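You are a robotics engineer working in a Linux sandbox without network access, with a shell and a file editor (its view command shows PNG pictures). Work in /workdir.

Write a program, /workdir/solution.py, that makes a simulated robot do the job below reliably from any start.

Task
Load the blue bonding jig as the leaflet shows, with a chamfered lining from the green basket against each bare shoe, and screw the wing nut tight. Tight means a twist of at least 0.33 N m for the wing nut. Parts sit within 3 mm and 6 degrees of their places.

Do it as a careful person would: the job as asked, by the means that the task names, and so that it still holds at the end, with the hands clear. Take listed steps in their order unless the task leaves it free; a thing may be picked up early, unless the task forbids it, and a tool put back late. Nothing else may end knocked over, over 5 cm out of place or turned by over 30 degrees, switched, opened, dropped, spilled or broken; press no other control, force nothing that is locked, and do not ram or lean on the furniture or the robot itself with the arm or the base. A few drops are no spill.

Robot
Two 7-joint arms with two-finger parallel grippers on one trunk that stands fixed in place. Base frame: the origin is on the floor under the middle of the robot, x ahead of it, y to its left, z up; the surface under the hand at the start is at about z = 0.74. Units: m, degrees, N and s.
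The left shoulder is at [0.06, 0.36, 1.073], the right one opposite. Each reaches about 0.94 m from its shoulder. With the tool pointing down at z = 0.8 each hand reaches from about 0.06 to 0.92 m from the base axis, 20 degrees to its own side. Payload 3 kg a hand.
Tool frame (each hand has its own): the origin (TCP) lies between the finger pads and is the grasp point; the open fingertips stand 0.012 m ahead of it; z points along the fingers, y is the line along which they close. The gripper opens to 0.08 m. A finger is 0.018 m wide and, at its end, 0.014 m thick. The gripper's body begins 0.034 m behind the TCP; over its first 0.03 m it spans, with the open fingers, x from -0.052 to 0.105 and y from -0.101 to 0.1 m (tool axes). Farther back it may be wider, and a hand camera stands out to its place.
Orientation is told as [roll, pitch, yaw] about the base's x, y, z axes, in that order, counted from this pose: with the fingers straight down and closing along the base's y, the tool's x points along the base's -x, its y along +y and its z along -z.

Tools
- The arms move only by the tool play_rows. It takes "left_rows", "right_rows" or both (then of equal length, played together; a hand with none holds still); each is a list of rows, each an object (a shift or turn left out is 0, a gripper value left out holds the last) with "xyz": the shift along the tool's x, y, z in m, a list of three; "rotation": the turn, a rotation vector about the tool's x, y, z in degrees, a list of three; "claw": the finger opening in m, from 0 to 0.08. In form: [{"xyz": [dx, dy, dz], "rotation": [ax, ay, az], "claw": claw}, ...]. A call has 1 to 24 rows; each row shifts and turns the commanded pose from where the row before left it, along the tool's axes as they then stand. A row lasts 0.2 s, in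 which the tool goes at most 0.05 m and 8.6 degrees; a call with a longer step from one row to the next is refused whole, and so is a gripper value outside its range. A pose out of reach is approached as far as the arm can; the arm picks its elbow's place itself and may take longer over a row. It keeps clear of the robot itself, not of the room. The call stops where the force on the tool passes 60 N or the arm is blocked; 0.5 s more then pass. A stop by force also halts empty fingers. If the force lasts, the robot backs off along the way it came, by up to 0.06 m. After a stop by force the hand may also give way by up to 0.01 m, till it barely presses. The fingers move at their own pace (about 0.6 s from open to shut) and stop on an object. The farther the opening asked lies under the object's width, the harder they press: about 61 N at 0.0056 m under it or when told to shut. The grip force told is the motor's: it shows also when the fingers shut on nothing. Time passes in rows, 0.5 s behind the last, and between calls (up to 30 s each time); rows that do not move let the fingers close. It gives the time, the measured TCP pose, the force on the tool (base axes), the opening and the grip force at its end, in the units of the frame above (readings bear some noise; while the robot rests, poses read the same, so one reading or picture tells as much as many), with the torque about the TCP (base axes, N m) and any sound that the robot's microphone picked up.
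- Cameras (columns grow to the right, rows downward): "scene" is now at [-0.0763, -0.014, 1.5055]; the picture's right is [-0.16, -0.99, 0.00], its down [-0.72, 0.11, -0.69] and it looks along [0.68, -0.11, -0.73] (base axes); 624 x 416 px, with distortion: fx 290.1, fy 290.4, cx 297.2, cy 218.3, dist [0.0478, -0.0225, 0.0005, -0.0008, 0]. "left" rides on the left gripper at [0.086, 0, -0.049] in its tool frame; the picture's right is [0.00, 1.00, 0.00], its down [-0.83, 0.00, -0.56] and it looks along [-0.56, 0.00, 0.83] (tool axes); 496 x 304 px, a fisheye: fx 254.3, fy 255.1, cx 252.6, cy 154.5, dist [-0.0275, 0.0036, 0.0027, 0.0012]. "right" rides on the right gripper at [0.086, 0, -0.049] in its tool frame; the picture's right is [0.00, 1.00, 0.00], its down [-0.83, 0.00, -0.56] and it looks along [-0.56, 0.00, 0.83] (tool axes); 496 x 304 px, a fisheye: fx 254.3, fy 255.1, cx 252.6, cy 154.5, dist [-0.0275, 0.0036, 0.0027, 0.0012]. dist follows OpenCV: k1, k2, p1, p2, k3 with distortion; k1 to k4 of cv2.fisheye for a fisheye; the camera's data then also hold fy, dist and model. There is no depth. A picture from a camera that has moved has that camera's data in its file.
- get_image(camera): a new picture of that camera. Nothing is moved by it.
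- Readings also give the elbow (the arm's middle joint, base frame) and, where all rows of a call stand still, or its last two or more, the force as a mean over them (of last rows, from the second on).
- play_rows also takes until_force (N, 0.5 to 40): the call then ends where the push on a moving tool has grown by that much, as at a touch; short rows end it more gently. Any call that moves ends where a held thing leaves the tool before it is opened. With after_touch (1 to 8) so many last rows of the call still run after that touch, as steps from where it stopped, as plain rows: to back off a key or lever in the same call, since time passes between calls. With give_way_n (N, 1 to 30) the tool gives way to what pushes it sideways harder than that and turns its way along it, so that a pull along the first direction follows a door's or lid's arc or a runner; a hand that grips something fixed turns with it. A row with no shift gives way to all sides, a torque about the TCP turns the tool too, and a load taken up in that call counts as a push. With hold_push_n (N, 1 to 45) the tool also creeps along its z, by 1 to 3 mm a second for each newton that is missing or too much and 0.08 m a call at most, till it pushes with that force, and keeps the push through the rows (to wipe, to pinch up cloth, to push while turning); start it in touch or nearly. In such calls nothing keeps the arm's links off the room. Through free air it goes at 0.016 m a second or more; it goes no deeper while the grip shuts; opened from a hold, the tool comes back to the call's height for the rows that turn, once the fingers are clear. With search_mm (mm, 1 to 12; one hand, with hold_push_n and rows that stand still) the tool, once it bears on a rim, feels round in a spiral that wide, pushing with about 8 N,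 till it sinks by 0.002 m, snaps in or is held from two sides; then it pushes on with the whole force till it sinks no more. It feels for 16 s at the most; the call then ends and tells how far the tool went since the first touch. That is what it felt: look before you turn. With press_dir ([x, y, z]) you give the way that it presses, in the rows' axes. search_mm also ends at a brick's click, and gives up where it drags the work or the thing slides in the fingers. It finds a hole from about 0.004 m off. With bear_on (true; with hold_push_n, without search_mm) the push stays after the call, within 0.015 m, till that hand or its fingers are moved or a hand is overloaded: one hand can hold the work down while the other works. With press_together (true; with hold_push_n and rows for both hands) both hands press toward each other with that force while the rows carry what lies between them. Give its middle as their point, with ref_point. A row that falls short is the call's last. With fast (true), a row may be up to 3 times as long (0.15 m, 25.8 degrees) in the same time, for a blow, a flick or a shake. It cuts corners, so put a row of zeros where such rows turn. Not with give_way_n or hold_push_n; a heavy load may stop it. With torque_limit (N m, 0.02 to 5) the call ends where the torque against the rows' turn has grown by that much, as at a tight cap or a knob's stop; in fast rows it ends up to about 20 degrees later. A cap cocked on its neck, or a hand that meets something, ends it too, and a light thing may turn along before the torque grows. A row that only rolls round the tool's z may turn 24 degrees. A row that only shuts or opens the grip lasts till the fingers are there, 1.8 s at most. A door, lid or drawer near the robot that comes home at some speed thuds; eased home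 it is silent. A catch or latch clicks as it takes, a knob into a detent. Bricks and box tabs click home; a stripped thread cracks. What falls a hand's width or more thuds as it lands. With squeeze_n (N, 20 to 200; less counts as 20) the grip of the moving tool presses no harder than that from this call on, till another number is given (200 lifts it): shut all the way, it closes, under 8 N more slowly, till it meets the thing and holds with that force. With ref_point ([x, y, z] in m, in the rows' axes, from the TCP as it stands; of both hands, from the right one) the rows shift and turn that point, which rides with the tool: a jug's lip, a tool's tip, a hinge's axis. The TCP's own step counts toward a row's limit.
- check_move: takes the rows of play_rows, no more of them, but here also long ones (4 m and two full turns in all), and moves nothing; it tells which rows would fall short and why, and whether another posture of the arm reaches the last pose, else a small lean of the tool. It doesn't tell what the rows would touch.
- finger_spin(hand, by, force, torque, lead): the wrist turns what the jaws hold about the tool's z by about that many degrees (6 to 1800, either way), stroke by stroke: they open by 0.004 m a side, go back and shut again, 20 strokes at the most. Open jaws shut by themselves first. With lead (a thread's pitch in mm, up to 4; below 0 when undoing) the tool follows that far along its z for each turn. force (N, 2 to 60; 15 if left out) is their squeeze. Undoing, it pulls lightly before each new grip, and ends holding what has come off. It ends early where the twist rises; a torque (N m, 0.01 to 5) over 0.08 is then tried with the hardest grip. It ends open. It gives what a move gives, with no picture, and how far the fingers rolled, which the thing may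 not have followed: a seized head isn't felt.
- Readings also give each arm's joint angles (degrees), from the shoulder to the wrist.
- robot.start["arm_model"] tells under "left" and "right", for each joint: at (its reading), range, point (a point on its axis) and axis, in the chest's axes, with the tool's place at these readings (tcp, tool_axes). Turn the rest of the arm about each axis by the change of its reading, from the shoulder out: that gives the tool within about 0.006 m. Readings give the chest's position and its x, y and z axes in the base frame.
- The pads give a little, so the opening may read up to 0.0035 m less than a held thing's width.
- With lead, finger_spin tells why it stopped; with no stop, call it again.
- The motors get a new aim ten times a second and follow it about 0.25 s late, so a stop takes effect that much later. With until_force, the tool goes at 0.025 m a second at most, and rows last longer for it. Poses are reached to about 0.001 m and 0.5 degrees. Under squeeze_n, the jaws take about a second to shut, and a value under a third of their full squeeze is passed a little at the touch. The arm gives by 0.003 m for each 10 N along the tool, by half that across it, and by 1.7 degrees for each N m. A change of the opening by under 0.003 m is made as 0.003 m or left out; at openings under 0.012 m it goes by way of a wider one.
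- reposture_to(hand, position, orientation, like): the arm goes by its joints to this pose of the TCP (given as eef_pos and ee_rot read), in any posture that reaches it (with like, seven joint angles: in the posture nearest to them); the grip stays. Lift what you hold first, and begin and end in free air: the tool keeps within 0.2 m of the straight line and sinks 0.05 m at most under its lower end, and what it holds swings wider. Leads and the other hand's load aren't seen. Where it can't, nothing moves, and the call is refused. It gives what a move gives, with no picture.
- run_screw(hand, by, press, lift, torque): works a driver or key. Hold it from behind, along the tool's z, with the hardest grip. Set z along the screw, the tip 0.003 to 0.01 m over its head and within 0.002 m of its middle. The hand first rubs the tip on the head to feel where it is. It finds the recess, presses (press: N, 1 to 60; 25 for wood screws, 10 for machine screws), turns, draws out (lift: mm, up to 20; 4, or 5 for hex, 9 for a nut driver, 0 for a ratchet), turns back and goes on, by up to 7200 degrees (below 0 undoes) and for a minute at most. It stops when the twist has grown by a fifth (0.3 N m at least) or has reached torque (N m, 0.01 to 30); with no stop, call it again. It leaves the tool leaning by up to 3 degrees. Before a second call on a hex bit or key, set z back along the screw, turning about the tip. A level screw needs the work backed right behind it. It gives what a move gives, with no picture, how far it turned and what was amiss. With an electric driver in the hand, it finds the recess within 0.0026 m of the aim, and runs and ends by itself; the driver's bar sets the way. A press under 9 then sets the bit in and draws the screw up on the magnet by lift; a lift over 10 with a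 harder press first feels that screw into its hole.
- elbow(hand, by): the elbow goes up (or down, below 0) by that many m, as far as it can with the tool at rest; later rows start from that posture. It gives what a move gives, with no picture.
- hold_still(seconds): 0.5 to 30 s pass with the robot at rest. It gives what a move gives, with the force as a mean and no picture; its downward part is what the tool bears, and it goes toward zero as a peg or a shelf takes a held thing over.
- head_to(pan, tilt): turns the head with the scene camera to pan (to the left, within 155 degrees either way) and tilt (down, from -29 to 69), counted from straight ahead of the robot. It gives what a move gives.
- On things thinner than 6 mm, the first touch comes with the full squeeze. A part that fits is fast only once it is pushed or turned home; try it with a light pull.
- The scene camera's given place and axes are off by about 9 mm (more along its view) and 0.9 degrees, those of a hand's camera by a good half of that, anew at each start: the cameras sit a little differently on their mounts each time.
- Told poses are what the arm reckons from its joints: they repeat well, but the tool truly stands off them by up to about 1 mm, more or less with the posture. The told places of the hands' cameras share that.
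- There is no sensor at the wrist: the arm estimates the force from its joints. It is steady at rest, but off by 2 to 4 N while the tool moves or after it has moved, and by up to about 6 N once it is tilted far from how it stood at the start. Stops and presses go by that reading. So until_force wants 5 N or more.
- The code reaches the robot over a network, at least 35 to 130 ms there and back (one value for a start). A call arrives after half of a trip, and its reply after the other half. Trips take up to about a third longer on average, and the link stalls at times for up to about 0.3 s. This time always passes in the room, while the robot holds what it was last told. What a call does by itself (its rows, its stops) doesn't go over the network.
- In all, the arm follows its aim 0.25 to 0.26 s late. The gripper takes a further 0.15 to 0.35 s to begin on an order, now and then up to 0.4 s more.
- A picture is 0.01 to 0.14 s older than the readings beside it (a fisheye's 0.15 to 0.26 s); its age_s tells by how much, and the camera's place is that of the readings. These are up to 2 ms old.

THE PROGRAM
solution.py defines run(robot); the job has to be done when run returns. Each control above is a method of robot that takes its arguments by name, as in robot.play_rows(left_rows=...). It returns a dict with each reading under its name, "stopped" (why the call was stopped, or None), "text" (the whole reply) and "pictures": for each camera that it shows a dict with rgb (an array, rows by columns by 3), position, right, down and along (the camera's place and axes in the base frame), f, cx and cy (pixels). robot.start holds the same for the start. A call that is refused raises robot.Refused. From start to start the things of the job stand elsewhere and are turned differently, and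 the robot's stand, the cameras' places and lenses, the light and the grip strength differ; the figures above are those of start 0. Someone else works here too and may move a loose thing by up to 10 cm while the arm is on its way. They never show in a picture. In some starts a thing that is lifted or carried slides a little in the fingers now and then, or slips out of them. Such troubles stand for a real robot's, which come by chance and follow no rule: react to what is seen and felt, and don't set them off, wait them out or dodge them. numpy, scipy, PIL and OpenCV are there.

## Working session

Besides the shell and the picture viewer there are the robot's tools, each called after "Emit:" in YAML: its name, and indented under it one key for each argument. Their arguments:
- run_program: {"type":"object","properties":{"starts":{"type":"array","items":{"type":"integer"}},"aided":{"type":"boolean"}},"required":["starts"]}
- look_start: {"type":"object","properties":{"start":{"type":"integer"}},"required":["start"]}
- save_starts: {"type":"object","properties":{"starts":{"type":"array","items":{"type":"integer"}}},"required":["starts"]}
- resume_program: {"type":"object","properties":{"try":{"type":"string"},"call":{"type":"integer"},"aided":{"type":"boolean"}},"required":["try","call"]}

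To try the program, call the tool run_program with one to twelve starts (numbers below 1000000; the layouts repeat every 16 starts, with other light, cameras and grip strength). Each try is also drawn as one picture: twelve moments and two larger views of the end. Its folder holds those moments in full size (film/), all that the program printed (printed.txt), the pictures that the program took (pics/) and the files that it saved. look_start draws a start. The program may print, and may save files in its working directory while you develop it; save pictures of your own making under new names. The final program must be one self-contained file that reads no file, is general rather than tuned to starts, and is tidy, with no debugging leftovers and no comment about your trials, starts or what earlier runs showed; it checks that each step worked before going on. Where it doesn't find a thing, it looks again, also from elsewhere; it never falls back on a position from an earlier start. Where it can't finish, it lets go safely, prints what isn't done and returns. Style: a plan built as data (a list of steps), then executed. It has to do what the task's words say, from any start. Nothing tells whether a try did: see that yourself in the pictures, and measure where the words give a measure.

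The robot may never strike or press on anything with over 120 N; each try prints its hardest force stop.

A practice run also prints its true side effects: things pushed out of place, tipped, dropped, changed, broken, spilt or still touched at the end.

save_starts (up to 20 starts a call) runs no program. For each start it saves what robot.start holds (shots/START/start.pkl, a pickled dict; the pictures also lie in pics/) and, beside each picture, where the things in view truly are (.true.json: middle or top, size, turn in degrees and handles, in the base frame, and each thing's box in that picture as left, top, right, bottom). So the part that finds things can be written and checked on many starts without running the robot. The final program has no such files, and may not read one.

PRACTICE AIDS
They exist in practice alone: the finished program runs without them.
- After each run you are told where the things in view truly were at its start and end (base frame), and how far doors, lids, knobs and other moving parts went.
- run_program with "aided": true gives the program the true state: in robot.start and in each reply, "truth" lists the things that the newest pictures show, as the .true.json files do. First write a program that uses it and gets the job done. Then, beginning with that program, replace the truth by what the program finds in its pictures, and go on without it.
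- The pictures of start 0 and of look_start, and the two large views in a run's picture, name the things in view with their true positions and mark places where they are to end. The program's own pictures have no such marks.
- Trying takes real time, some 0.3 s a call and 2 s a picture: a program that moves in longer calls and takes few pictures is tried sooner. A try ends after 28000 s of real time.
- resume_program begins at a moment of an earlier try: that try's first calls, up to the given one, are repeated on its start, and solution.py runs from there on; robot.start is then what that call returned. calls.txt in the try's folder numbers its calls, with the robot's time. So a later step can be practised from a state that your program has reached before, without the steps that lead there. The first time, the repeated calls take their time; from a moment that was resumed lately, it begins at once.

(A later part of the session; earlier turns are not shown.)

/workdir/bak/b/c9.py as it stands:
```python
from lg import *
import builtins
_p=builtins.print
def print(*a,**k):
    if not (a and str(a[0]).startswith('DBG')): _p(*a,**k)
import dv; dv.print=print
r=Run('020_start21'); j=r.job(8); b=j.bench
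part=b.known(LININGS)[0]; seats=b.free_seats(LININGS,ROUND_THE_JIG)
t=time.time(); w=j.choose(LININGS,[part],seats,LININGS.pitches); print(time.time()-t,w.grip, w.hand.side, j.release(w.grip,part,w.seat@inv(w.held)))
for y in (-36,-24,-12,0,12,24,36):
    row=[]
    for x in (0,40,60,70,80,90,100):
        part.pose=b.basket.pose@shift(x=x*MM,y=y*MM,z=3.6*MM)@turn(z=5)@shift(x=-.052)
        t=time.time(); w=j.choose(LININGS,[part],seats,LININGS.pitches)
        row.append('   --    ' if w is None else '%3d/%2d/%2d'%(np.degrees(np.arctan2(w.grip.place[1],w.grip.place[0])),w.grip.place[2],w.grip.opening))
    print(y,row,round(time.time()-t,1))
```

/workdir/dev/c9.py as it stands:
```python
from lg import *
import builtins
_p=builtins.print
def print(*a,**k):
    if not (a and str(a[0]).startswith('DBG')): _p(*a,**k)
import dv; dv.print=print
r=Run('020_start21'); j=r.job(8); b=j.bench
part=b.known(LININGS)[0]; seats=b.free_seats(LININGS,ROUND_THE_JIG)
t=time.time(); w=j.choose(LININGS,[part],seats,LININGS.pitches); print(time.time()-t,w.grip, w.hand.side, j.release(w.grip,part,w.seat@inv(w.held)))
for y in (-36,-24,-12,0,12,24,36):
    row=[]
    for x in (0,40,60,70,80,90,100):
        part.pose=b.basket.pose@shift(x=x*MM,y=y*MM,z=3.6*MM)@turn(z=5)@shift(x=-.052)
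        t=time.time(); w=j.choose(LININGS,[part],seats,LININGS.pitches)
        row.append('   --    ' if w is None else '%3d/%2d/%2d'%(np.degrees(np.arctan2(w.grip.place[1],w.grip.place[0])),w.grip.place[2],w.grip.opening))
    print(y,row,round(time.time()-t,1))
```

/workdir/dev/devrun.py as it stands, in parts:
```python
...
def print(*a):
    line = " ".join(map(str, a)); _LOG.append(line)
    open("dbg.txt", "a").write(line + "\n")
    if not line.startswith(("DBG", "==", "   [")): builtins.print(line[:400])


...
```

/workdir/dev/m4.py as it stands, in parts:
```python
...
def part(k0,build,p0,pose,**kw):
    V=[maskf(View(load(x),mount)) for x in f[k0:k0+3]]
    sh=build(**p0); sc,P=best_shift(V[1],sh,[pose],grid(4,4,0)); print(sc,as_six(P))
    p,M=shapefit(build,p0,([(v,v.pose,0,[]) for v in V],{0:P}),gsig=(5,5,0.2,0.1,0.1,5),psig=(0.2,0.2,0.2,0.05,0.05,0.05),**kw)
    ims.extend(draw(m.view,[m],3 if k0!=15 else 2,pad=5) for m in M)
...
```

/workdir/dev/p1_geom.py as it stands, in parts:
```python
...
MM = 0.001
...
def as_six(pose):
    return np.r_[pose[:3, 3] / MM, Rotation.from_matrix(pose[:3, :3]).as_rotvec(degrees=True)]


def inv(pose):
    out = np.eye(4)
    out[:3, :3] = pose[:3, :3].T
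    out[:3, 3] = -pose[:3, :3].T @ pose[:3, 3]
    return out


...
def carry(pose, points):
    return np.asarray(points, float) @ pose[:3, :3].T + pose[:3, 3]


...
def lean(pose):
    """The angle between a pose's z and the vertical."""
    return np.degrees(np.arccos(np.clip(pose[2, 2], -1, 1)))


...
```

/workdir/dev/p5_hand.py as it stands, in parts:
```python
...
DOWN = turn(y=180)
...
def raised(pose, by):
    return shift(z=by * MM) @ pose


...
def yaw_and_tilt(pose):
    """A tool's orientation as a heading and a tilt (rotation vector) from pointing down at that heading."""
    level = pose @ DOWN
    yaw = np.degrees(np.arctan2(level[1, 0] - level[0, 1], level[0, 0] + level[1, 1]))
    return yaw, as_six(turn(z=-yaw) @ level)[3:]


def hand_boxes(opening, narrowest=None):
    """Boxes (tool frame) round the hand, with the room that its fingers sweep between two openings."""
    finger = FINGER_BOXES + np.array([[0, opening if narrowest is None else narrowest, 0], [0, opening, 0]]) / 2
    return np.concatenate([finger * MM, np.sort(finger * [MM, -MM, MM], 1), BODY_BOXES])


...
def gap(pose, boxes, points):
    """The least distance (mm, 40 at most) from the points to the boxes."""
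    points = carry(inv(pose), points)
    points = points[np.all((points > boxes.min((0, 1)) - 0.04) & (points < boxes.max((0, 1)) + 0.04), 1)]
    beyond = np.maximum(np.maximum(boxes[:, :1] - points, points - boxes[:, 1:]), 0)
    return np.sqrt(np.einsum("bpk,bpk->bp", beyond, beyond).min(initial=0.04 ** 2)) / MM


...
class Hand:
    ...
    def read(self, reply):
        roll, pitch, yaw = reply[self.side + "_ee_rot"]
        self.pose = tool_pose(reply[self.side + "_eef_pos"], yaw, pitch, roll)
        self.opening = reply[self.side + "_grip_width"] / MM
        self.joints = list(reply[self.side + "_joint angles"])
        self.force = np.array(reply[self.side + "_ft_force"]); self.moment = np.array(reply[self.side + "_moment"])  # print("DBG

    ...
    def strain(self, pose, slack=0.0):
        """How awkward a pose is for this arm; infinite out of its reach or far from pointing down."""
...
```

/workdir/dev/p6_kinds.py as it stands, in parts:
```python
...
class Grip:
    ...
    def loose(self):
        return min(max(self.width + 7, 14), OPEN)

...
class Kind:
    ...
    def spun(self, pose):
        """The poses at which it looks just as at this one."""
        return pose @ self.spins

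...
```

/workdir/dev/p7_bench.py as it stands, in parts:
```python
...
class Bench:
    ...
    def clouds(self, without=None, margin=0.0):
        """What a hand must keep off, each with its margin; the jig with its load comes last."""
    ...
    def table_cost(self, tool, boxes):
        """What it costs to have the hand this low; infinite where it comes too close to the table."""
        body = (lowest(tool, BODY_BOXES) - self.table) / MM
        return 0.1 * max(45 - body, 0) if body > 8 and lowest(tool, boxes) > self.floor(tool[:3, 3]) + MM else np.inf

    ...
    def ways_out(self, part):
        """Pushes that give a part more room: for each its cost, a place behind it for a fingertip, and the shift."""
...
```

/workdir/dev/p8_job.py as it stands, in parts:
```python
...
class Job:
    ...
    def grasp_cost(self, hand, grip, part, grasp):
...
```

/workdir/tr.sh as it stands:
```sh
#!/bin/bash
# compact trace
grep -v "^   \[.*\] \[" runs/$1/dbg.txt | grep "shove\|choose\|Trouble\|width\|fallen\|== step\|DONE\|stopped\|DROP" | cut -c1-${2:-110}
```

View /workdir/v/a.png

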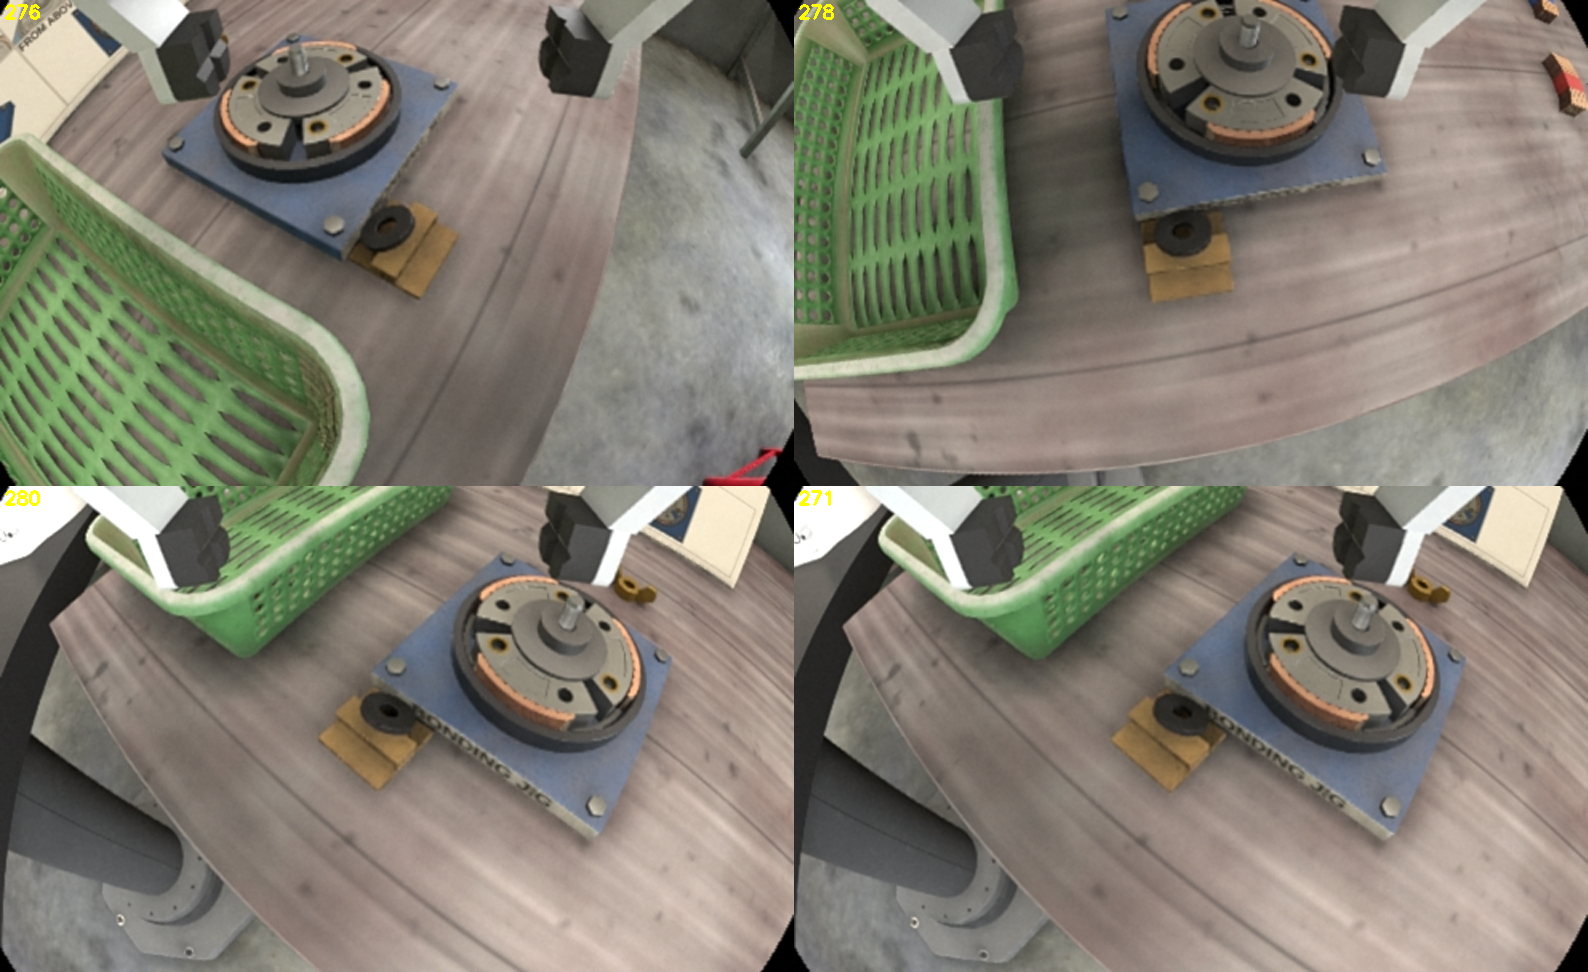

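View /workdir/v/b.png

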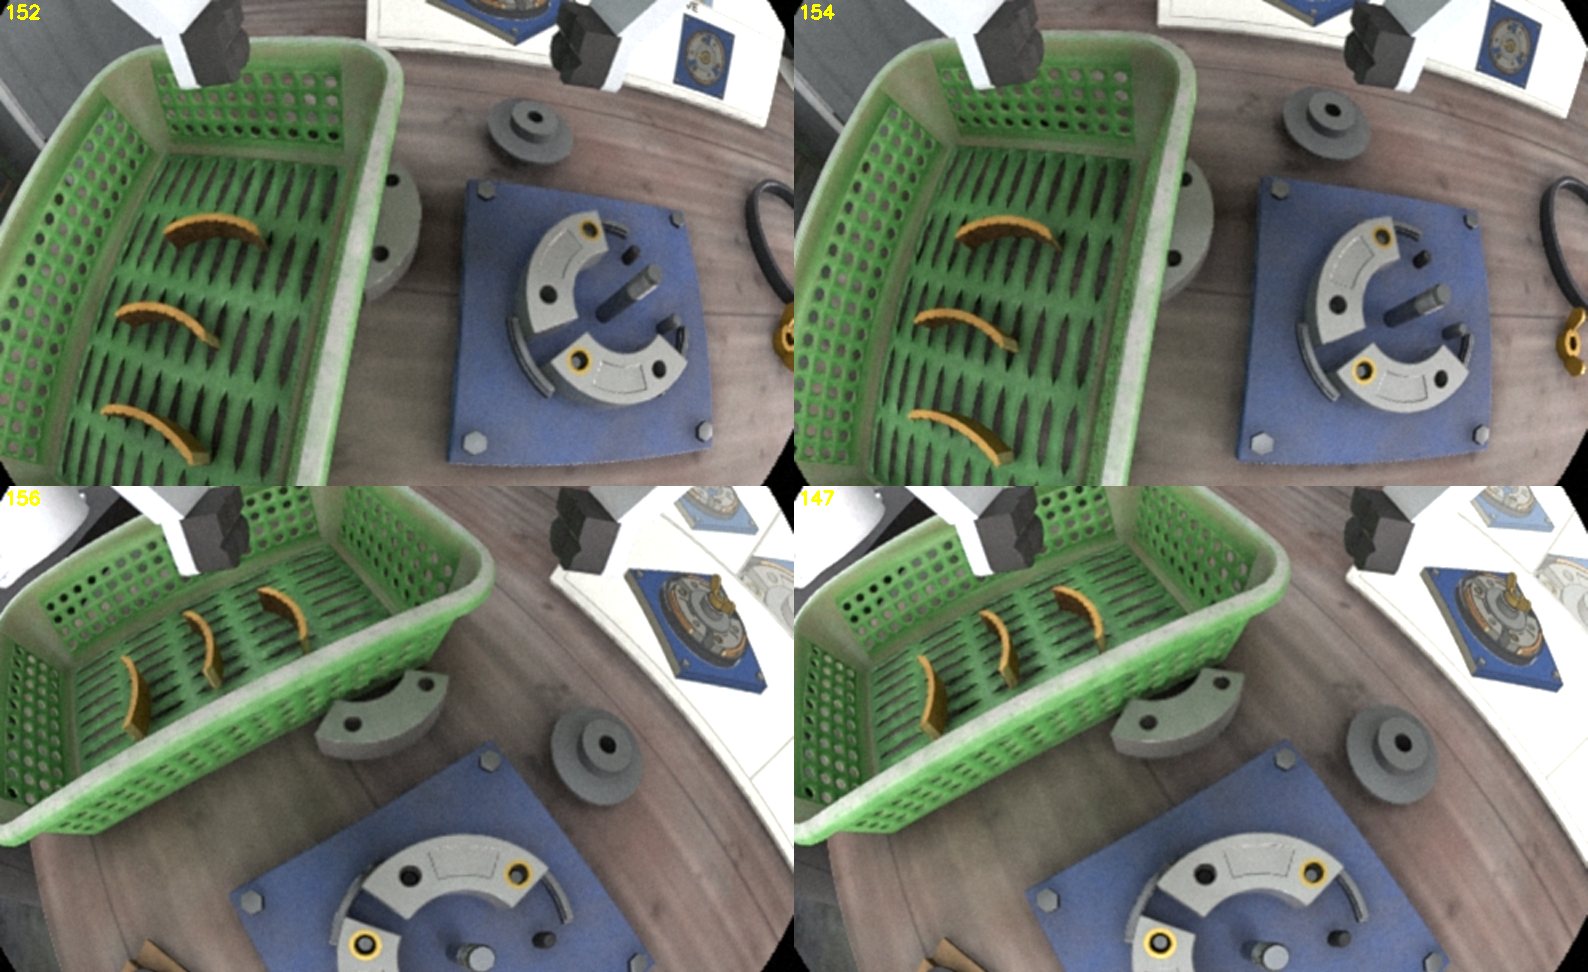

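```bash
cd /workdir; ./tr.sh 046_start75 | head -22; sed -n '/step 10/,$p' runs/046_start72/dbg.txt | grep -v picture | head -40 | cut -c1-200
```

```text
== step 0 find the jig call 0 cpu 1
== step 1 find the parts call 3 cpu 1
== step 2 put the first shoe on its pins call 19 cpu 18
DBG choose right [30.3  0.  10.5] 80.0 lean 0 0 0 0
DBG width 76.39999999999999
   [29] stopped: stopped in row 14 (right hand): the held thing left the tool; the commanded pose is now the m
Trouble: the right arm was held up: stopped in row 14 (right hand): the held thing left the tool; the commande
DBG fallen 1.68 [539. 132. 741.] 178; 1.65 [539. 132. 741.] 178; 1.16 [542. 134. 741.] 178;
DBG choose right [30.3  0.  10.5] 80.0 lean 0 0 0 0
DBG width 76.39999999999999
== step 3 put the second shoe on its pins call 56 cpu 27
DBG choose right [30.3  0.  10.5] 80.0 lean 0 0 0 0
DBG width 76.39999999999999
== step 4 put the third shoe on its pins call 75 cpu 29
Trouble: no hand can bring the shoe to its seat.
DBG fallen 1.52 [539. 132. 742.] 179; 1.24 [543. 135. 742.] 2; 1.17 [543. 134. 742.] 2;
Trouble: no hand can bring the shoe to its seat.
DBG fallen 1.50 [539. 132. 742.] 178; 1.19 [543. 135. 742.] 1; 1.16 [536. 130. 742.] 179;
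Trouble: no hand can bring the shoe to its seat.
DBG fallen 1.52 [539. 132. 742.] 179; 1.35 [470.  98. 758.] 84; 1.22 [536. 130. 742.] 179;
Trouble: no hand can bring the shoe to its seat.
DBG fallen 1.50 [539. 132. 742.] 178; 1.15 [544. 136. 742.] 2; 1.15 [536. 130. 742.] 178;
== step 10 put the washer on the cone call 174 cpu 53
DBG choose right [0.   0.   2.94] 44 lean 0 0 8 8
DBG again washer 1.68 [-0.42  0.74 -0.17 -0.    0.   -0.  ]
DBG close 0.93 243 [-0.02 -0.22 -0.21  0.   -0.    0.  ]
DBG grasp off [-0.05  0.02 -0.43 -0.    0.    0.  ] 0.0
DBG width 27.7
   [184] stopped: stopped in row 3 (right hand): the held thing left the tool; the commanded pose is now the measured one
Trouble: the right arm was held up: stopped in row 3 (right hand): the held thing left the tool; the commanded pose is now the measured one.
DBG fallen 1.57 [518. -62. 758.] 2; 0.99 [595.  -6. 778.] 16; 0.80 [592.  -8. 780.] 0;
DBG choose right [0.  0.  2.1] 44 lean 2 0 2 0
DBG again washer 1.68 [-0.04  1.51 -1.43 -0.58  1.51 -0.01]
DBG choose right [0.   0.   2.94] 36 lean 1 0 13 8
DBG again washer 1.7 [-0.79 -0.23 -0.67  0.34  0.26  0.01]
DBG close 0.91 245 [-0.03  0.49  0.82 -0.34 -0.27  0.  ]
DBG grasp off [-0.5   0.5  -0.29 -0.08 -0.02 -0.29] 0.0
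DBG width 21.0
Trouble: the grip missed the washer.
DBG fallen 1.43 [524. -59. 758.] 27; 1.15 [609. -71. 776.] 16; 1.07 [525. -57. 758.] 0;
DBG fallen 1.54 [523. -58. 757.] 31; 1.43 [524. -59. 758.] 27; 1.31 [524. -57. 755.] 18!;
Trouble: no hand can bring the washer to its seat.
DBG fallen 1.62 [523. -58. 755.] 32; 1.23 [524. -57. 758.] 1; 1.02 [597.  -6. 774.] 14;
DBG shove right [-25.98 -15.     0.  ] [550.08 -44.54 774.22   0.   179.32  15.69] (-1.22776503775748e-15, array([10., -0.,  0.]))
Trouble: no hand can bring the washer to its seat.
DBG fallen 1.61 [523. -58. 755.] 29; 1.18 [524. -57. 756.] 1; 0.78 [592.  -8. 780.] 2;
Trouble: no hand can bring the washer to its seat.
DBG fallen 1.61 [523. -58. 755.] 30; 1.10 [523. -58. 756.] 0; 0.95 [595.  -5. 776.] 14;
Trouble: no hand can bring the washer to its seat.
DBG fallen 1.42 [524. -57. 756.] 20; 1.23 [524. -57. 758.] 1; 0.96 [595.  -5. 776.] 15;
DBG fallen 1.60 [523. -58. 755.] 30; 1.58 [523. -57. 755.] 30; 1.43 [523. -59. 755.] 23;
Trouble: no hand can bring the washer to its seat.
DBG fallen 1.61 [523. -58. 755.] 29; 1.12 [523. -58. 756.] 1; 1.10 [597.  -6. 774.] 14;
Trouble: no hand can bring the washer to its seat.
DBG fallen 1.35 [523. -57. 754.] 19; 1.21 [524. -57. 757.] 0; 0.94 [595.  -6. 777.] 14;
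DBG fallen 1.56 [523. -58. 756.] 29; 1.56 [523. -58. 756.] 29; 1.42 [522. -58. 755.] 22;
Trouble: no hand can bring the washer to its seat.
DBG fallen 1.58 [523. -58. 756.] 30; 1.22 [523. -57. 759.] 0; 0.99 [595.  -6. 778.] 15;
Trouble: no hand can bring the washer to its seat.
NOT DONE put the washer on the cone
```

```bash
cd /workdir; cat dev/p1_geom.py | sed -n 1,218p
```

```text
import itertools
from contextlib import suppress
from dataclasses import dataclass, replace
from functools import cache

import cv2
import numpy as np
from scipy.ndimage import maximum_filter, uniform_filter1d
from scipy.optimize import least_squares
from scipy.spatial import cKDTree
from scipy.spatial.transform import Rotation

MM = 0.001
UP, UPRIGHT = np.array([0.0, 0.0, 1.0]), np.eye(4)


# ---------------------------------------------------------------- poses (4 x 4 matrices)

def shift(x=0.0, y=0.0, z=0.0):
    pose = np.eye(4)
    pose[:3, 3] = x, y, z
    return pose


def turn(x=0.0, y=0.0, z=0.0):
    """A turn by a rotation vector in degrees."""
    pose = np.eye(4)
    pose[:3, :3] = Rotation.from_rotvec([x, y, z], degrees=True).as_matrix()
    return pose


def nudge(six):
    """A shift (mm) followed by a turn (degrees)."""
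    return shift(*np.multiply(six[:3], MM)) @ turn(*six[3:])


def as_six(pose):
    return np.r_[pose[:3, 3] / MM, Rotation.from_matrix(pose[:3, :3]).as_rotvec(degrees=True)]


def inv(pose):
    out = np.eye(4)
    out[:3, :3] = pose[:3, :3].T
    out[:3, 3] = -pose[:3, :3].T @ pose[:3, 3]
    return out


def about(point, motion):
    """A motion given in the base's axes, made about a point."""
    return shift(*point) @ motion @ shift(*-np.asarray(point))


def carry(pose, points):
    return np.asarray(points, float) @ pose[:3, :3].T + pose[:3, 3]


def heading(pose):
    return np.degrees(np.arctan2(pose[1, 0], pose[0, 0]))


def lean(pose):
    """The angle between a pose's z and the vertical."""
    return np.degrees(np.arccos(np.clip(pose[2, 2], -1, 1)))


def wrap(angle, period=360.0):
    return (angle + period / 2) % period - period / 2


def polar(radius, angle):
    angle = np.radians(angle)
    return np.stack([radius * np.cos(angle), radius * np.sin(angle)], -1)


# ---------------------------------------------------------------- solids (dimensions in mm)

EDGE_STEP = 0.8


def along(start, end):
    """Evenly spaced points on a straight edge, and their tangents."""
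    start, end = np.asarray(start, float), np.asarray(end, float)
    length = np.linalg.norm(end - start)
    count = max(2, int(length / EDGE_STEP))
    part = (np.arange(count)[:, None] + 0.5) / count
    return start + part * (end - start), np.tile((end - start) / length, (count, 1))


def arc(radius, first=0.0, last=360.0, centre=(0.0, 0.0)):
    count = max(8, int(np.radians(abs(last - first)) * radius / EDGE_STEP))
    return polar(radius, np.linspace(first, last, count + 1)) + centre


def line(start, end):
    count = max(2, int(np.linalg.norm(np.subtract(end, start)) / EDGE_STEP))
    return np.linspace(start, end, count + 1)


def at_height(curve, height):
    """A flat curve as an edge at a height: its points and tangents."""
    tangents = np.gradient(curve, axis=0)
    tangents /= np.linalg.norm(tangents, axis=1)[:, None]
    return np.c_[curve, np.full(len(curve), height)], np.c_[tangents, np.zeros(len(curve))]


class Region:
    """A flat area with a quick inside test; it is a little lean, so that no edge hides itself."""
    CELL = 0.1

    def __init__(self, outlines):
        self.origin = np.min(outlines[0], 0) - 1.0
        size = ((np.max(outlines[0], 0) + 1.0 - self.origin) / self.CELL).astype(int)
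        cells = np.zeros(size[::-1], np.uint8)
        cv2.fillPoly(cells, [np.round((o - self.origin) / self.CELL).astype(np.int32) for o in outlines], 1)
        self.cells = cv2.erode(cells, cv2.getStructuringElement(cv2.MORPH_ELLIPSE, (7, 7))) > 0

    def holds(self, u, v):
        col = np.clip((u - self.origin[0]) / self.CELL + 0.5, 0, self.cells.shape[1] - 1).astype(int)
        row = np.clip((v - self.origin[1]) / self.CELL + 0.5, 0, self.cells.shape[0] - 1).astype(int)
        return self.cells[row, col]


class Prism:
    """A closed chain of curves drawn out along z, with holes given as chains."""

    def __init__(self, chain, low, high, holes=(), place=np.eye(4)):
        self.chain, self.low, self.high, self.place = chain, low, high, place
        self.holes = [np.vstack([curve[:-1] for curve in hole]) for hole in holes]
        self.region = Region([np.vstack(chain)] + self.holes)

    def holds(self, points):
        x, y, z = np.moveaxis(points, -1, 0)
        return self.region.holds(x, y) & (z > self.low + 0.25) & (z < self.high - 0.25)

    def edges(self, eye):
        found = [at_height(c, z) for z in (self.high, self.low) for c in self.chain + self.holes]
        for curve in self.chain:
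            step, ray = np.diff(curve, axis=0), curve[:-1] - eye[:2]
            facing = np.sign(step[:, 0] * ray[:, 1] - step[:, 1] * ray[:, 0])
            for corner in [curve[0], *curve[1:-1][facing[1:] * facing[:-1] < 0]]:
                found.append(along([*corner, self.low], [*corner, self.high]))
        return found


class Lathe:
    """A closed profile of (radius, height) turned about z."""

    def __init__(self, profile, place=np.eye(4)):
        self.profile, self.place = np.array(profile, float), place
        self.region = Region([np.where(self.profile[:, :1] > 0, self.profile, self.profile - [2, 0])])

    def holds(self, points):
        return self.region.holds(np.hypot(points[..., 0], points[..., 1]), points[..., 2])

    def edges(self, eye):
        found = [at_height(arc(r), z) for r, z in self.profile if r > 0]
        bearing, away = np.degrees(np.arctan2(eye[1], eye[0])), np.hypot(*eye[:2])
        for (r0, z0), (r1, z1) in zip(self.profile, self.profile[1:]):
            if min(r0, r1) > 0 and abs(z1 - z0) > 3:
                at_eye = r0 + (r1 - r0) * (eye[2] - z0) / (z1 - z0)
                if abs(at_eye) < away:
                    spread = np.degrees(np.arccos(at_eye / away))
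                    for side in (bearing - spread, bearing + spread):
                        found.append(along([*polar(r0, side), z0], [*polar(r1, side), z1]))
        return found


class Shape:
    """Solids and painted lines that make up one thing; points go in and out in metres."""

    def __init__(self, solids, marks=()):
        self.solids, self.marks = solids, list(marks)
        self.points = self.edges(np.array([0.3, 0.2, 0.5]))[0]
        self.box = np.array([self.points.min(0) - MM, self.points.max(0) + MM])
        self.middle = self.box.mean(0)
        cells = np.stack(np.meshgrid(*(np.arange(a, b, 2.5 * MM) for a, b in self.box.T)), -1).reshape(-1, 3)
        cells = cells[self.holds(cells)]
        skin = [~self.holds(cells + 2.5 * MM * way) for way in np.vstack([np.eye(3), -np.eye(3)])]
        self.cloud = np.vstack([self.points[::2], cells[np.any(skin, 0)][::3]])

    def holds(self, points):
        inside = np.all((points > self.box[0]) & (points < self.box[1]), -1)
        near = points[inside] / MM
        inside[inside] = np.any([s.holds(carry(inv(s.place), near)) for s in self.solids], 0)
        return inside

    def edges(self, eye):
        """Points on the creases and outlines seen from eye, their tangents, and each one's curve."""
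        found = list(self.marks)
        for solid in self.solids:
            found += [(carry(solid.place, p), t @ solid.place[:3, :3].T)
                      for p, t in solid.edges(carry(inv(solid.place), eye / MM))]
        curve = np.concatenate([np.full(len(p), i) for i, (p, _) in enumerate(found)])
        return np.vstack([p for p, _ in found]) * MM, np.vstack([t for _, t in found]), curve


def polygon(corners):
    return [line(a, b) for a, b in zip(corners, [*corners[1:], corners[0]])]


def block(x, y, z, place=np.eye(4)):
    return Prism(polygon([(x[0], y[0]), (x[1], y[0]), (x[1], y[1]), (x[0], y[1])]), *z, place=place)


def sector(inner, outer, half):
    return [arc(outer, -half, half), line(polar(outer, half), polar(inner, half)),
            arc(inner, half, -half), line(polar(inner, -half), polar(outer, -half))]


def rounded(half_x, half_y, radius):
    """The chain round a rectangle with round corners."""
    corners = [arc(radius, 90 * i, 90 * i + 90, (sx * (half_x - radius), sy * (half_y - radius)))
               for i, (sx, sy) in enumerate([(1, 1), (-1, 1), (-1, -1), (1, -1)])]
    return [c for a, b in zip(corners, corners[1:] + corners[:1]) for c in (a, line(a[-1], b[0]))]


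def peg(radius, height, taper, tip, at=(0.0, 0.0)):
    return Lathe([(0, 0), (radius, 0), (radius, height - taper), (tip, height), (0, height)], shift(*at))
```

```bash
cd /workdir/dev; export OMP_NUM_THREADS=1 OPENBLAS_NUM_THREADS=1; cat > c60.py <<'E'
exec(open('cs.py').read())
np.set_printoptions(precision=1,suppress=True,linewidth=170)
r=Run(sys.argv[1]); j=r.job(99); b=j.bench; part=b.astray; b.astray=None; b.loose.append(part); kind=part.kind
print(as_six(part.pose), 'in basket frame', carry(inv(b.basket.pose),part.middle)/MM, 'jig frame', carry(inv(b.jig),part.middle)/MM, 'table',b.table)
rows=[]
cl=b.clouds(without=part)
names=['board']*len(b.boards)+['basket']+['rest']*(b.rest is not None)+[p.kind.name for p in b.loose if p is not part]+['jig']
for hand in j.hands:
  for gi,grip in enumerate([*kind.grips,*kind.other_grips]):
    costs,motions=grip.slack; boxes=hand_boxes(grip.opening,grip.width)
    for pose in kind.spun(part.pose)@grip.pose:
        if pose[2,2]>=0: continue
        for c,g in zip(costs,pose@motions):
            if not np.isfinite(hand.strain(g)) or not np.isfinite(b.table_cost(g,boxes)): continue
            gaps=[gap(g,boxes,p)-m for p,m in cl]; k=int(np.argmin(gaps))
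            rows.append((gaps[k],names[k],hand.side,gi,grip.width,round(lean(g@DOWN)),round(yaw_and_tilt(g)[0]),yaw_and_tilt(g)[1],j.grasp_cost(hand,grip,part,g) if gaps[k]>0 else None, min(gap(raised(g,by),hand_boxes(grip.opening),part.cloud) for by in (0,6,12))))
rows.sort(key=lambda r:-r[0]); print(len(rows))
for x in rows[:14]: print(x)
print([(round(c),np.round(w/MM)) for c,_,w in b.ways_out(part)])
E
python c60.py 046_start72; python c60.py 046_start75
```

```text
[522.1 -58.5 754.2 -21.3  21.   -5.5] in basket frame [-110.6 -170.6   12.3] jig frame [-88.6  51.   -1.1] table 0.743442937977691
2713
(np.float64(-0.7), 'jig', 'right', 13, 29, 14, -114, array([-13. ,   4.7,   0. ]), None, np.float64(7.200473141945697))
(np.float64(-0.7), 'jig', 'right', 14, 29, 23, -7, array([-12.7,  19.6,   0. ]), None, np.float64(2.973603652253895))
(np.float64(-0.7), 'jig', 'right', 14, 29, 22, 101, array([15.3, 16.1, -0. ]), None, np.float64(2.964678694987774))
(np.float64(-0.7), 'jig', 'right', 14, 29, 21, 115, array([18.5,  9.1,  0. ]), None, np.float64(2.9736036522538396))
(np.float64(-0.7), 'jig', 'right', 14, 29, 20, 130, array([19.9,  1.6, -0. ]), None, np.float64(2.96203391561263))
(np.float64(-0.7), 'jig', 'right', 14, 29, 20, 144, array([19.4, -6. , -0. ]), None, np.float64(2.9828572519140817))
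(np.float64(-0.7), 'jig', 'right', 14, 29, 21, 158, array([ 16.9, -13.2,   0. ]), None, np.float64(2.962033915612658))
(np.float64(-0.7), 'jig', 'right', 14, 29, 23, 173, array([ 12.7, -19.6,  -0. ]), None, np.float64(2.973603652253895))
(np.float64(-0.7), 'jig', 'right', 14, 29, 21, -22, array([-16.9,  13.2,   0. ]), None, np.float64(2.9620339156126856))
(np.float64(-0.7), 'jig', 'right', 15, 29, 30, -10, array([-13.6,  27. ,  -0. ]), None, np.float64(2.8418648819527577))
(np.float64(-0.7), 'jig', 'right', 15, 29, 19, 147, array([19.3,  1.1, -0. ]), None, np.float64(2.8500624452514653))
(np.float64(-0.7), 'jig', 'right', 15, 29, 18, 161, array([16.6, -6. , -0. ]), None, np.float64(2.834318327601353))
(np.float64(-0.7), 'jig', 'right', 16, 29, 22, 98, array([19.8,  8.8, -0. ]), None, np.float64(3.1998620232885933))
(np.float64(-0.7), 'jig', 'right', 16, 29, 17, 98, array([14.9,  8.7,  0. ]), None, np.float64(2.8351186088042226))
[]
[ 521.6  158.7  751.4 -158.    84.5    1.3] in basket frame [ 72.6 -96.5   9.7] jig frame [ 37.8 115.6  -4. ] table 0.7316293306233239
315
(np.float64(-0.7), 'jig', 'right', 177, 76, 39, -56, array([ 0.4, 38.6,  0. ]), None, np.float64(1.896917879322689))
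(np.float64(-0.7), 'jig', 'right', 273, 76, 39, -56, array([ 0.4, 38.6,  0. ]), None, np.float64(1.931080728147759))
(np.float64(-0.7), 'jig', 'right', 274, 76, 46, -56, array([ 0.4, 46.1,  0. ]), None, np.float64(1.931080728147648))
(np.float64(-0.7), 'jig', 'left', 177, 76, 39, -56, array([ 0.4, 38.6,  0. ]), None, np.float64(1.896917879322689))
(np.float64(-0.7), 'jig', 'left', 273, 76, 39, -56, array([ 0.4, 38.6,  0. ]), None, np.float64(1.931080728147759))
(np.float64(-0.7), 'jig', 'left', 274, 76, 46, -56, array([ 0.4, 46.1,  0. ]), None, np.float64(1.931080728147648))
(np.float64(-2.481452507241917), 'basket', 'right', 176, 76, 31, -56, array([ 0.3, 31.1, -0. ]), None, np.float64(1.8969178793228))
(np.float64(-2.481452507241917), 'basket', 'right', 272, 76, 31, -56, array([ 0.3, 31.1, -0. ]), None, np.float64(1.931080728147648))
(np.float64(-2.481452507241917), 'basket', 'left', 176, 76, 31, -56, array([ 0.3, 31.1, -0. ]), None, np.float64(1.8969178793228))
(np.float64(-2.481452507241917), 'basket', 'left', 272, 76, 31, -56, array([ 0.3, 31.1, -0. ]), None, np.float64(1.931080728147648))
(np.float64(-4.0), 'basket', 'right', 28, 76, 1, 124, array([-0.3, -1.1, -0. ]), None, np.float64(1.8969178793227446))
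(np.float64(-4.0), 'basket', 'right', 29, 76, 6, 124, array([-0.3,  6.4,  0. ]), None, np.float64(1.8969178793226336))
(np.float64(-4.0), 'basket', 'right', 30, 76, 14, 124, array([-0.3, 13.9, -0. ]), None, np.float64(1.8969178793227446))
(np.float64(-4.0), 'basket', 'right', 75, 76, 9, 124, array([-0.3, -8.6, -0. ]), None, np.float64(1.8969178793226336))
[(47, array([30.,  0.,  0.])), (50, array([30.,  0.,  0.])), (51, array([26., 15.,  0.])), (54, array([26., 15.,  0.])), (50, array([-26., -15.,   0.])), (53, array([-26., -15.,   0.])), (41, array([-15., -26.,   0.])), (44, array([-15., -26.,   0.])), (43, array([ -0., -30.,   0.])), (47, array([ -0., -30.,   0.]))]
```

```bash
cd /workdir/dev; export OMP_NUM_THREADS=1 OPENBLAS_NUM_THREADS=1; cat > c61.py <<'E'
exec(open('cs.py').read())
np.set_printoptions(precision=1,suppress=True,linewidth=170,legacy='1.25')
r=Run(sys.argv[1]); j=r.job(99); b=j.bench; part=b.astray; b.astray=None; b.loose.append(part); kind=part.kind
print('in rest frame',as_six(inv(b.rest)@part.pose), 'rest in jig', as_six(inv(b.jig)@b.rest))
cl=b.clouds(without=part)
names=['board']*len(b.boards)+['basket']+['rest']*(b.rest is not None)+[p.kind.name for p in b.loose if p is not part]+['jig']
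print(names)
hand=j.hands[0]
for gi in (7,8,9):
    grip=kind.grips[gi]; boxes=hand_boxes(grip.opening,grip.width)
    for g in kind.spun(part.pose)@grip.pose:
        y=(inv(b.rest)@g)[:3,1]
        if abs(y[0])>0.8: print(gi, y, round(hand.strain(g),1), round(b.table_cost(g,boxes),1), np.array([gap(g,boxes,p) for p,m in cl][-3:]), np.array([gap(g,bx[None],cl[-1][0]) for bx in boxes]))
E
python c61.py 046_start72; python c33.py 2>/dev/null | tail -40
```

```text
in rest frame [   0.6   -9.5   10.8   13.3   35.9 -133.3] rest in jig [-99.   50.8 -13.5  -0.    0.   88. ]
['board', 'board', 'basket', 'rest', 'wing nut', 'jig']
7 [ 0.8 -0.5 -0.3] 0.3 inf [ 2.4 40.   0. ] [ 0.   0.   6.5 12.7 17.2 24.4 15.8 30.3  1.3 40.  40.  32.8]
7 [ 1.  -0.3 -0.2] 0.3 1.8 [ 2.4 40.   0. ] [ 0.   1.4  9.2  8.3 12.2 18.6 15.3 29.5  0.9 40.  40.  30.2]
7 [ 1. -0. -0.] 0.2 1.1 [ 2.5 40.   1.4] [ 1.4  5.1 12.8  4.1  8.7 10.  11.2 19.4  1.9 40.  40.  26.5]
7 [1.  0.2 0.1] 0.1 1.2 [ 2.5 40.   0. ] [ 6.  10.3 17.6  0.   1.6  0.   1.1  5.4  1.  40.  40.  26.8]
7 [0.9 0.4 0.2] 0.1 inf [ 2.5 40.   0. ] [10.3 14.6 22.5  0.   0.   0.   0.   0.   6.7 40.  40.  30.5]
7 [-0.8  0.5  0.3] 0.4 inf [ 2.4 40.   0. ] [12.7 17.2 24.4  0.   0.   6.5 15.8 30.3 40.   0.   0.8 32.8]
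7 [-1.   0.3  0.2] 0.5 3.4 [ 2.4 40.   0. ] [ 8.3 12.2 18.6  0.   1.4  9.2 15.3 29.5 40.   0.   7.6 30.2]
7 [-1.  0.  0.] 0.5 3.5 [ 2.5 40.   0. ] [ 4.1  8.7 10.   1.4  5.1 12.8 11.2 19.4 40.   0.   9.1 26.5]
7 [-1.  -0.2 -0.1] 0.6 3.5 [ 2.5 40.   0. ] [ 0.   1.6  0.   6.  10.3 17.6  1.1  5.4 40.   0.  13.1 25.4]
7 [-0.9 -0.4 -0.2] 2.8 inf [ 2.5 40.   0. ] [ 0.   0.   0.  10.3 14.6 22.5  0.   0.  40.   8.5 27.1 25.4]
8 [ 0.8 -0.5 -0.3] 0.3 inf [ 2.2 40.   0. ] [ 0.   0.   3.9 11.7 15.3 21.8  9.3 19.6  0.  40.  40.  19.3]
8 [ 1.  -0.3 -0.2] 0.3 2.2 [ 2. 40.  0.] [ 0.   0.2  7.4  7.2 10.2 14.6  8.9 17.   0.  40.  40.  18.2]
8 [ 1. -0. -0.] 0.2 2.1 [ 3.7 40.   0. ] [ 0.4  3.  10.7  3.   7.3  6.1  5.9  7.   0.  40.  40.  19.1]
8 [1.  0.2 0.1] 0.1 2.1 [ 2.4 40.   0. ] [ 4.9  8.6 15.4  0.   1.6  0.   0.   0.   0.  40.  40.  22.7]
8 [0.9 0.4 0.2] 0.1 inf [ 2.2 40.   0. ] [ 9.3 12.7 20.5  0.   0.   0.   0.   0.   0.1 40.  40.  28.8]
8 [-0.8  0.5  0.3] 0.4 inf [ 3.3 40.   0. ] [13.4 19.9 28.   0.   1.3 10.  23.  40.  40.   0.   3.2 40. ]
8 [-1.   0.3  0.2] 0.5 1.6 [ 2.1 40.   0. ] [ 9.1 15.2 22.2  0.   4.4 12.5 22.5 40.  40.   0.  17.2 40. ]
8 [-1.  0.  0.] 0.5 1.7 [ 2.8 40.   0. ] [ 5.  11.6 13.5  2.3  8.  16.3 17.5 31.1 40.   0.  24.7 39.7]
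8 [-1.  -0.2 -0.1] 0.6 1.7 [ 2.7 40.   0. ] [ 0.   3.3  1.5  6.8 12.9 20.9  7.5 17.2 40.   3.3 25.6 33.6]
8 [-0.9 -0.4 -0.2] 2.9 1.8 [ 2.7 40.   0. ] [ 0.   0.   0.  11.  17.5 25.7  0.   0.4 40.  15.4 34.5 30.8]
9 [ 0.8 -0.5 -0.3] 0.3 inf [ 3.3 40.   0. ] [ 0.   1.3 10.  13.4 19.9 28.  23.  40.  11.2 40.  40.  40. ]
9 [ 1.  -0.3 -0.2] 0.3 1.2 [ 2.1 40.   0. ] [ 0.   4.4 12.5  9.1 15.2 22.2 22.5 40.  11.8 40.  40.  40. ]
9 [ 1. -0. -0.] 0.2 0.0 [ 2.8 40.   2.3] [ 2.3  8.  16.3  5.  11.6 13.5 17.5 31.1 11.5 40.  40.  39.7]
9 [1.  0.2 0.1] 0.1 0.6 [ 2.7 40.   0. ] [ 6.8 12.9 20.9  0.   3.3  1.5  7.5 17.2 11.2 40.  40.  34.8]
9 [0.9 0.4 0.2] 0.1 1.8 [ 2.7 40.   0. ] [11.  17.5 25.7  0.   0.   0.   0.   0.4 13.1 40.  40.  35.2]
9 [-0.8  0.5  0.3] 0.4 inf [ 2.2 40.   0. ] [11.7 15.3 21.8  0.   0.   3.9  9.3 19.6 40.   0.   0.  19.3]
9 [-1.   0.3  0.2] 0.5 inf [ 2. 40.  0.] [ 7.2 10.2 14.6  0.   0.2  7.4  8.9 17.  40.   0.   0.  18.2]
9 [-1.  0.  0.] 0.5 inf [ 3.7 40.   0. ] [ 3.   7.3  6.1  0.4  3.  10.7  5.9  7.  40.   0.   0.  19.1]
9 [-1.  -0.2 -0.1] 0.6 inf [ 2.4 40.   0. ] [ 0.   1.6  0.   4.9  8.6 15.4  0.   0.  40.   0.   5.1 21.1]
9 [-0.9 -0.4 -0.2] 2.8 inf [ 2.2 40.   0. ] [ 0.   0.   0.   9.3 12.7 20.5  0.   0.  40.   2.2 20.3 23.4]
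019_start21 step 2 call 25 w 0.0766 dt 1.5 moved [ 0.  0. 21.] from jig 224 open 0.0665 []
020_start18 step 4 call 65 w 0.076 dt 1.4 moved [ 1. -0. 21.] from jig 175 open 0.0502 []
020_start21 step 2 call 25 w 0.0766 dt 1.5 moved [-0.  0. 22.] from jig 224 open 0.0665 []
021_start24 step 2 call 26 w 0.0767 dt 3.0 moved [ 0.  0. 73.] from jig 159 open 0.0666 []
021_start24 step 3 call 58 w 0.0767 dt 1.7 moved [ 0.  0. 23.] from jig 173 open 0.0632 []
021_start31 step 2 call 30 w 0.0764 dt 3.1 moved [ 0. -0. 73.] from jig 175 open 0.0473 []
021_start31 step 3 call 64 w 0.0764 dt 3.0 moved [ 0. -1. 74.] from jig 246 open 0.0663 []
022_start24 step 0 call 108 w 0.024 dt 2.9 moved [-0.  1. 73.] from jig 245 open 0.0 []
022_start24 step 0 call 122 w 0.024 dt 2.8 moved [-0.  0. 72.] from jig 153 open 0.0 []
022_start31 step 0 call 46 w 0.0239 dt 3.1 moved [-0.  1. 73.] from jig 250 open 0.0 []
026_start13 step 4 call 391 w 0.0764 dt 3.2 moved [ 2.  2. 74.] from jig 141 open 0.068 []
028_start23 step 3 call 54 w 0.0766 dt 3.6 moved [-15.  56.  49.] from jig 208 open 0.068 []
030_start39 step 6 call 110 w 0.0041 dt 3.1 moved [ 0. -0. 90.] from jig 223 open 0.0 []
030_start40 step 5 call 83 w 0.0056 dt 3.6 moved [-34.   3.  74.] from jig 89 open 0.0 []
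030_start43 step 5 call 136 w 0.0062 dt 3.7 moved [-46.  25.  73.] from jig 125 open 0.0 []
030_start43 step 11 call 279 w 0.049 dt 3.3 moved [-12.  11.  69.] from jig 99 open 0.041 []
030_start45 step 2 call 28 w 0.0766 dt 3.3 moved [ 1.  3. 77.] from jig 120 open 0.068 []
032_start39 step 2 call 28 w 0.0764 dt 1.5 moved [ 0.  0. 23.] from jig 187 open 0.068 []
032_start39 step 4 call 108 w 0.0767 dt 3.0 moved [ 3.  1. 50.] from jig 192 open 0.068 []
032_start39 step 5 call 212 w 0.0055 dt 4.0 moved [-87.  36.  73.] from jig 38 open 0.0 []
032_start39 step 9 call 640 w 0.0294 dt 3.0 moved [ 0.  0. 71.] from jig 195 open 0.0195 []
032_start43 step 5 call 140 w 0.0058 dt 3.6 moved [-16.  23.  73.] from jig 263 open 0.0 []
032_start43 step 9 call 445 w 0.0298 dt 3.1 moved [-1. -0. 86.] from jig 123 open 0.0213 []
033_start46 step 8 call 560 w 0.0192 dt 0.7 moved [-0. -0.  6.] from jig 254 open 0.0111 []
039_start59 step 5 call 91 w 0.0062 dt 1.7 moved [-0.  0. 22.] from jig 177 open 0.0 []
043_start62 step 11 call 218 w 0.0486 dt 9.7 moved [-151.   71.   74.] from jig 1 open 0.0418 []
043_start64 step 5 call 88 w 0.0058 dt 3.5 moved [ -3.   1. 109.] from jig 232 open 0.0 []
043_start64 step 6 call 128 w 0.0037 dt 2.9 moved [-1.  1. 81.] from jig 237 open 0.0 []
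046_start72 step 10 call 184 w 0.0277 dt 0.9 moved [0. 0. 8.] from jig 111 open 0.0189 []
046_start73 step 8 call 162 w 0.004 dt 4.2 moved [-12. -87.  97.] from jig 137 open 0.0 []
046_start75 step 2 call 29 w 0.0764 dt 5.4 moved [-16. 180.  60.] from jig 31 open 0.0679 []
```

```bash
cd /workdir/dev; cat c43.py; cat dv.py | head -40; head -12 c9.py; ls ../runs | tail -45 | tr '\n' ' '; sed -n 325,342p p8_job.py
```

```text
# coverage with shoves: linings lying anywhere in the basket
exec(open('cs.py').read())
rng=np.random.default_rng(2)
class Stop(Exception): pass
for name in sys.argv[1:]:
  r=Run(name); kind=LININGS
  for ri,rest in enumerate([UPRIGHT]+LININGS.rests):
    res=[]; t=time.time()
    while len(res)<7:
        j=r.job(8); b=j.bench; p=b.known(kind)[0]
        x,y,yaw=rng.choice([-55,55])+rng.normal(0,18),rng.normal(0,22),rng.uniform(-90,90)
        p.pose=b.basket.pose@shift(x*MM,y*MM,3*MM)@kind.lying(turn(z=yaw)@rest); p.tumbled=True
        if np.any(np.abs(carry(inv(b.basket.pose),p.cloud))[:,:2].max(0)>(0.116,0.07)): continue
        def use(h):
            f=sys._getframe(1).f_locals; raise Stop(f['push'])
        j.use=use; s=''
        for n in range(4):
            try: way,direct=j.plan(kind,b.free_seats(kind,ROUND_THE_JIG)); s+=f"{way.grip.width}/{way.grip.opening}>{lean(way.seat):.0f}"; break
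            except Trouble: s+='FAIL'; break
            except Stop as e:
                p.pose=shift(*e.args[0]*0.85)@p.pose; b.loose.append(p); b.astray=None; s+='>%s '%(carry(inv(b.basket.pose),p.middle)[:2]/MM).round()
        res.append(f"({x:.0f},{y:.0f},{yaw:.0f}) {s}")
    print(name,ri,round(time.time()-t),'s','; '.join(res),flush=True)
import sys,json,glob,time,pickle,os
for f in sorted(glob.glob('/workdir/dev/p[0-9]*_*.py')): exec(compile(open(f).read(),f,'exec'))
from io_ import load,gain
from mont import mont
def draw(view,matches,scale=4,pad=12,g=1.4,dots=True):
    px=np.vstack([m.targets for m in matches if m.count]) 
    lo=np.maximum(px.min(0)-pad,0).astype(int); hi=np.minimum(px.max(0)+pad,view.rgb.shape[1::-1]).astype(int)
    im=gain(view.rgb[lo[1]:hi[1],lo[0]:hi[0],::-1],g); im=cv2.resize(im,None,fx=scale,fy=scale,interpolation=cv2.INTER_CUBIC)
    for m in matches:
        for t,n,o,w in zip(m.targets,m.normals,m.offsets,m.weights):
            p=(t-n*o-lo+0.5)*scale-0.5
            cv2.circle(im,tuple(np.round(p*8).astype(int)),5,(0,255,0) if abs(o)<0.6 and w>0.05 else (0,0,255),-1,cv2.LINE_AA,3)
    return im[::-1,::-1].copy()
def sheet(ims,out,width=1900):
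    rows=[[]];w=0
    for im in ims:
        if w+im.shape[1]>width and rows[-1]: rows.append([]); w=0
        rows[-1].append(im); w+=im.shape[1]
    W=max(sum(i.shape[1] for i in r) for r in rows); H=sum(max(i.shape[0] for i in r) for r in rows)
    c=np.zeros((H,W,3),np.uint8); y=0
    for r in rows:
        x=0
        for i in r: c[y:y+i.shape[0],x:x+i.shape[1]]=i; x+=i.shape[1]
        y+=max(i.shape[0] for i in r)
    cv2.imwrite(out,c)
np.set_printoptions(precision=2,suppress=True,linewidth=170)
from lg import *
import builtins
_p=builtins.print
def print(*a,**k):
    if not (a and str(a[0]).startswith('DBG')): _p(*a,**k)
import dv; dv.print=print
r=Run('020_start21'); j=r.job(8); b=j.bench
part=b.known(LININGS)[0]; seats=b.free_seats(LININGS,ROUND_THE_JIG)
t=time.time(); w=j.choose(LININGS,[part],seats,LININGS.pitches); print(time.time()-t,w.grip, w.hand.side, j.release(w.grip,part,w.seat@inv(w.held)))
for y in (-36,-24,-12,0,12,24,36):
    row=[]
    for x in (0,40,60,70,80,90,100):
032_start41 032_start43 032_start46 033_start46 034_start46 035_start39 036_start41 037_start41 038_start39 039_start49 039_start50 039_start51 039_start52 039_start53 039_start54 039_start55 039_start56 039_start57 039_start58 039_start59 039_start60 040_start60 041_start56 042_start56 043_start53 043_start61 043_start62 043_start63 043_start64 043_start65 043_start66 043_start67 044_start62 045_start62 046_start68 046_start69 046_start70 046_start71 046_start72 046_start73 046_start74 046_start75 046_start76 046_start77 047_start69 
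        if option := cheapest(options, effort)[1]:
            hand, start, push = option
            print("DBG shove", hand.side, push / MM, as_six(start), yaw_and_tilt(start))
            self.use(hand)
            self.travel(hand, raised(start, 25), opening=0)
            if hand.lower(25) < 1:
                hand.play(hand.path(hand.aim, shift(*push) @ hand.aim, 2 * CREEP), until_force=TOUCH)
                bench.astray.pose = shift(*push) @ part.pose
            hand.move(raised(hand.aim, HOVER), stride=NEAR_STRIDE)
            hand.grip(OPEN)
        return option is not None

    def approach(self, kind, seats):
        """Bring a hand over a part that is still where it was seen; returns its way and if that leads to the jig."""
        for _ in range(5):
            way, direct = self.plan(kind, seats)
            self.way, hand, grip, part = way, way.hand, way.grip, way.part
```

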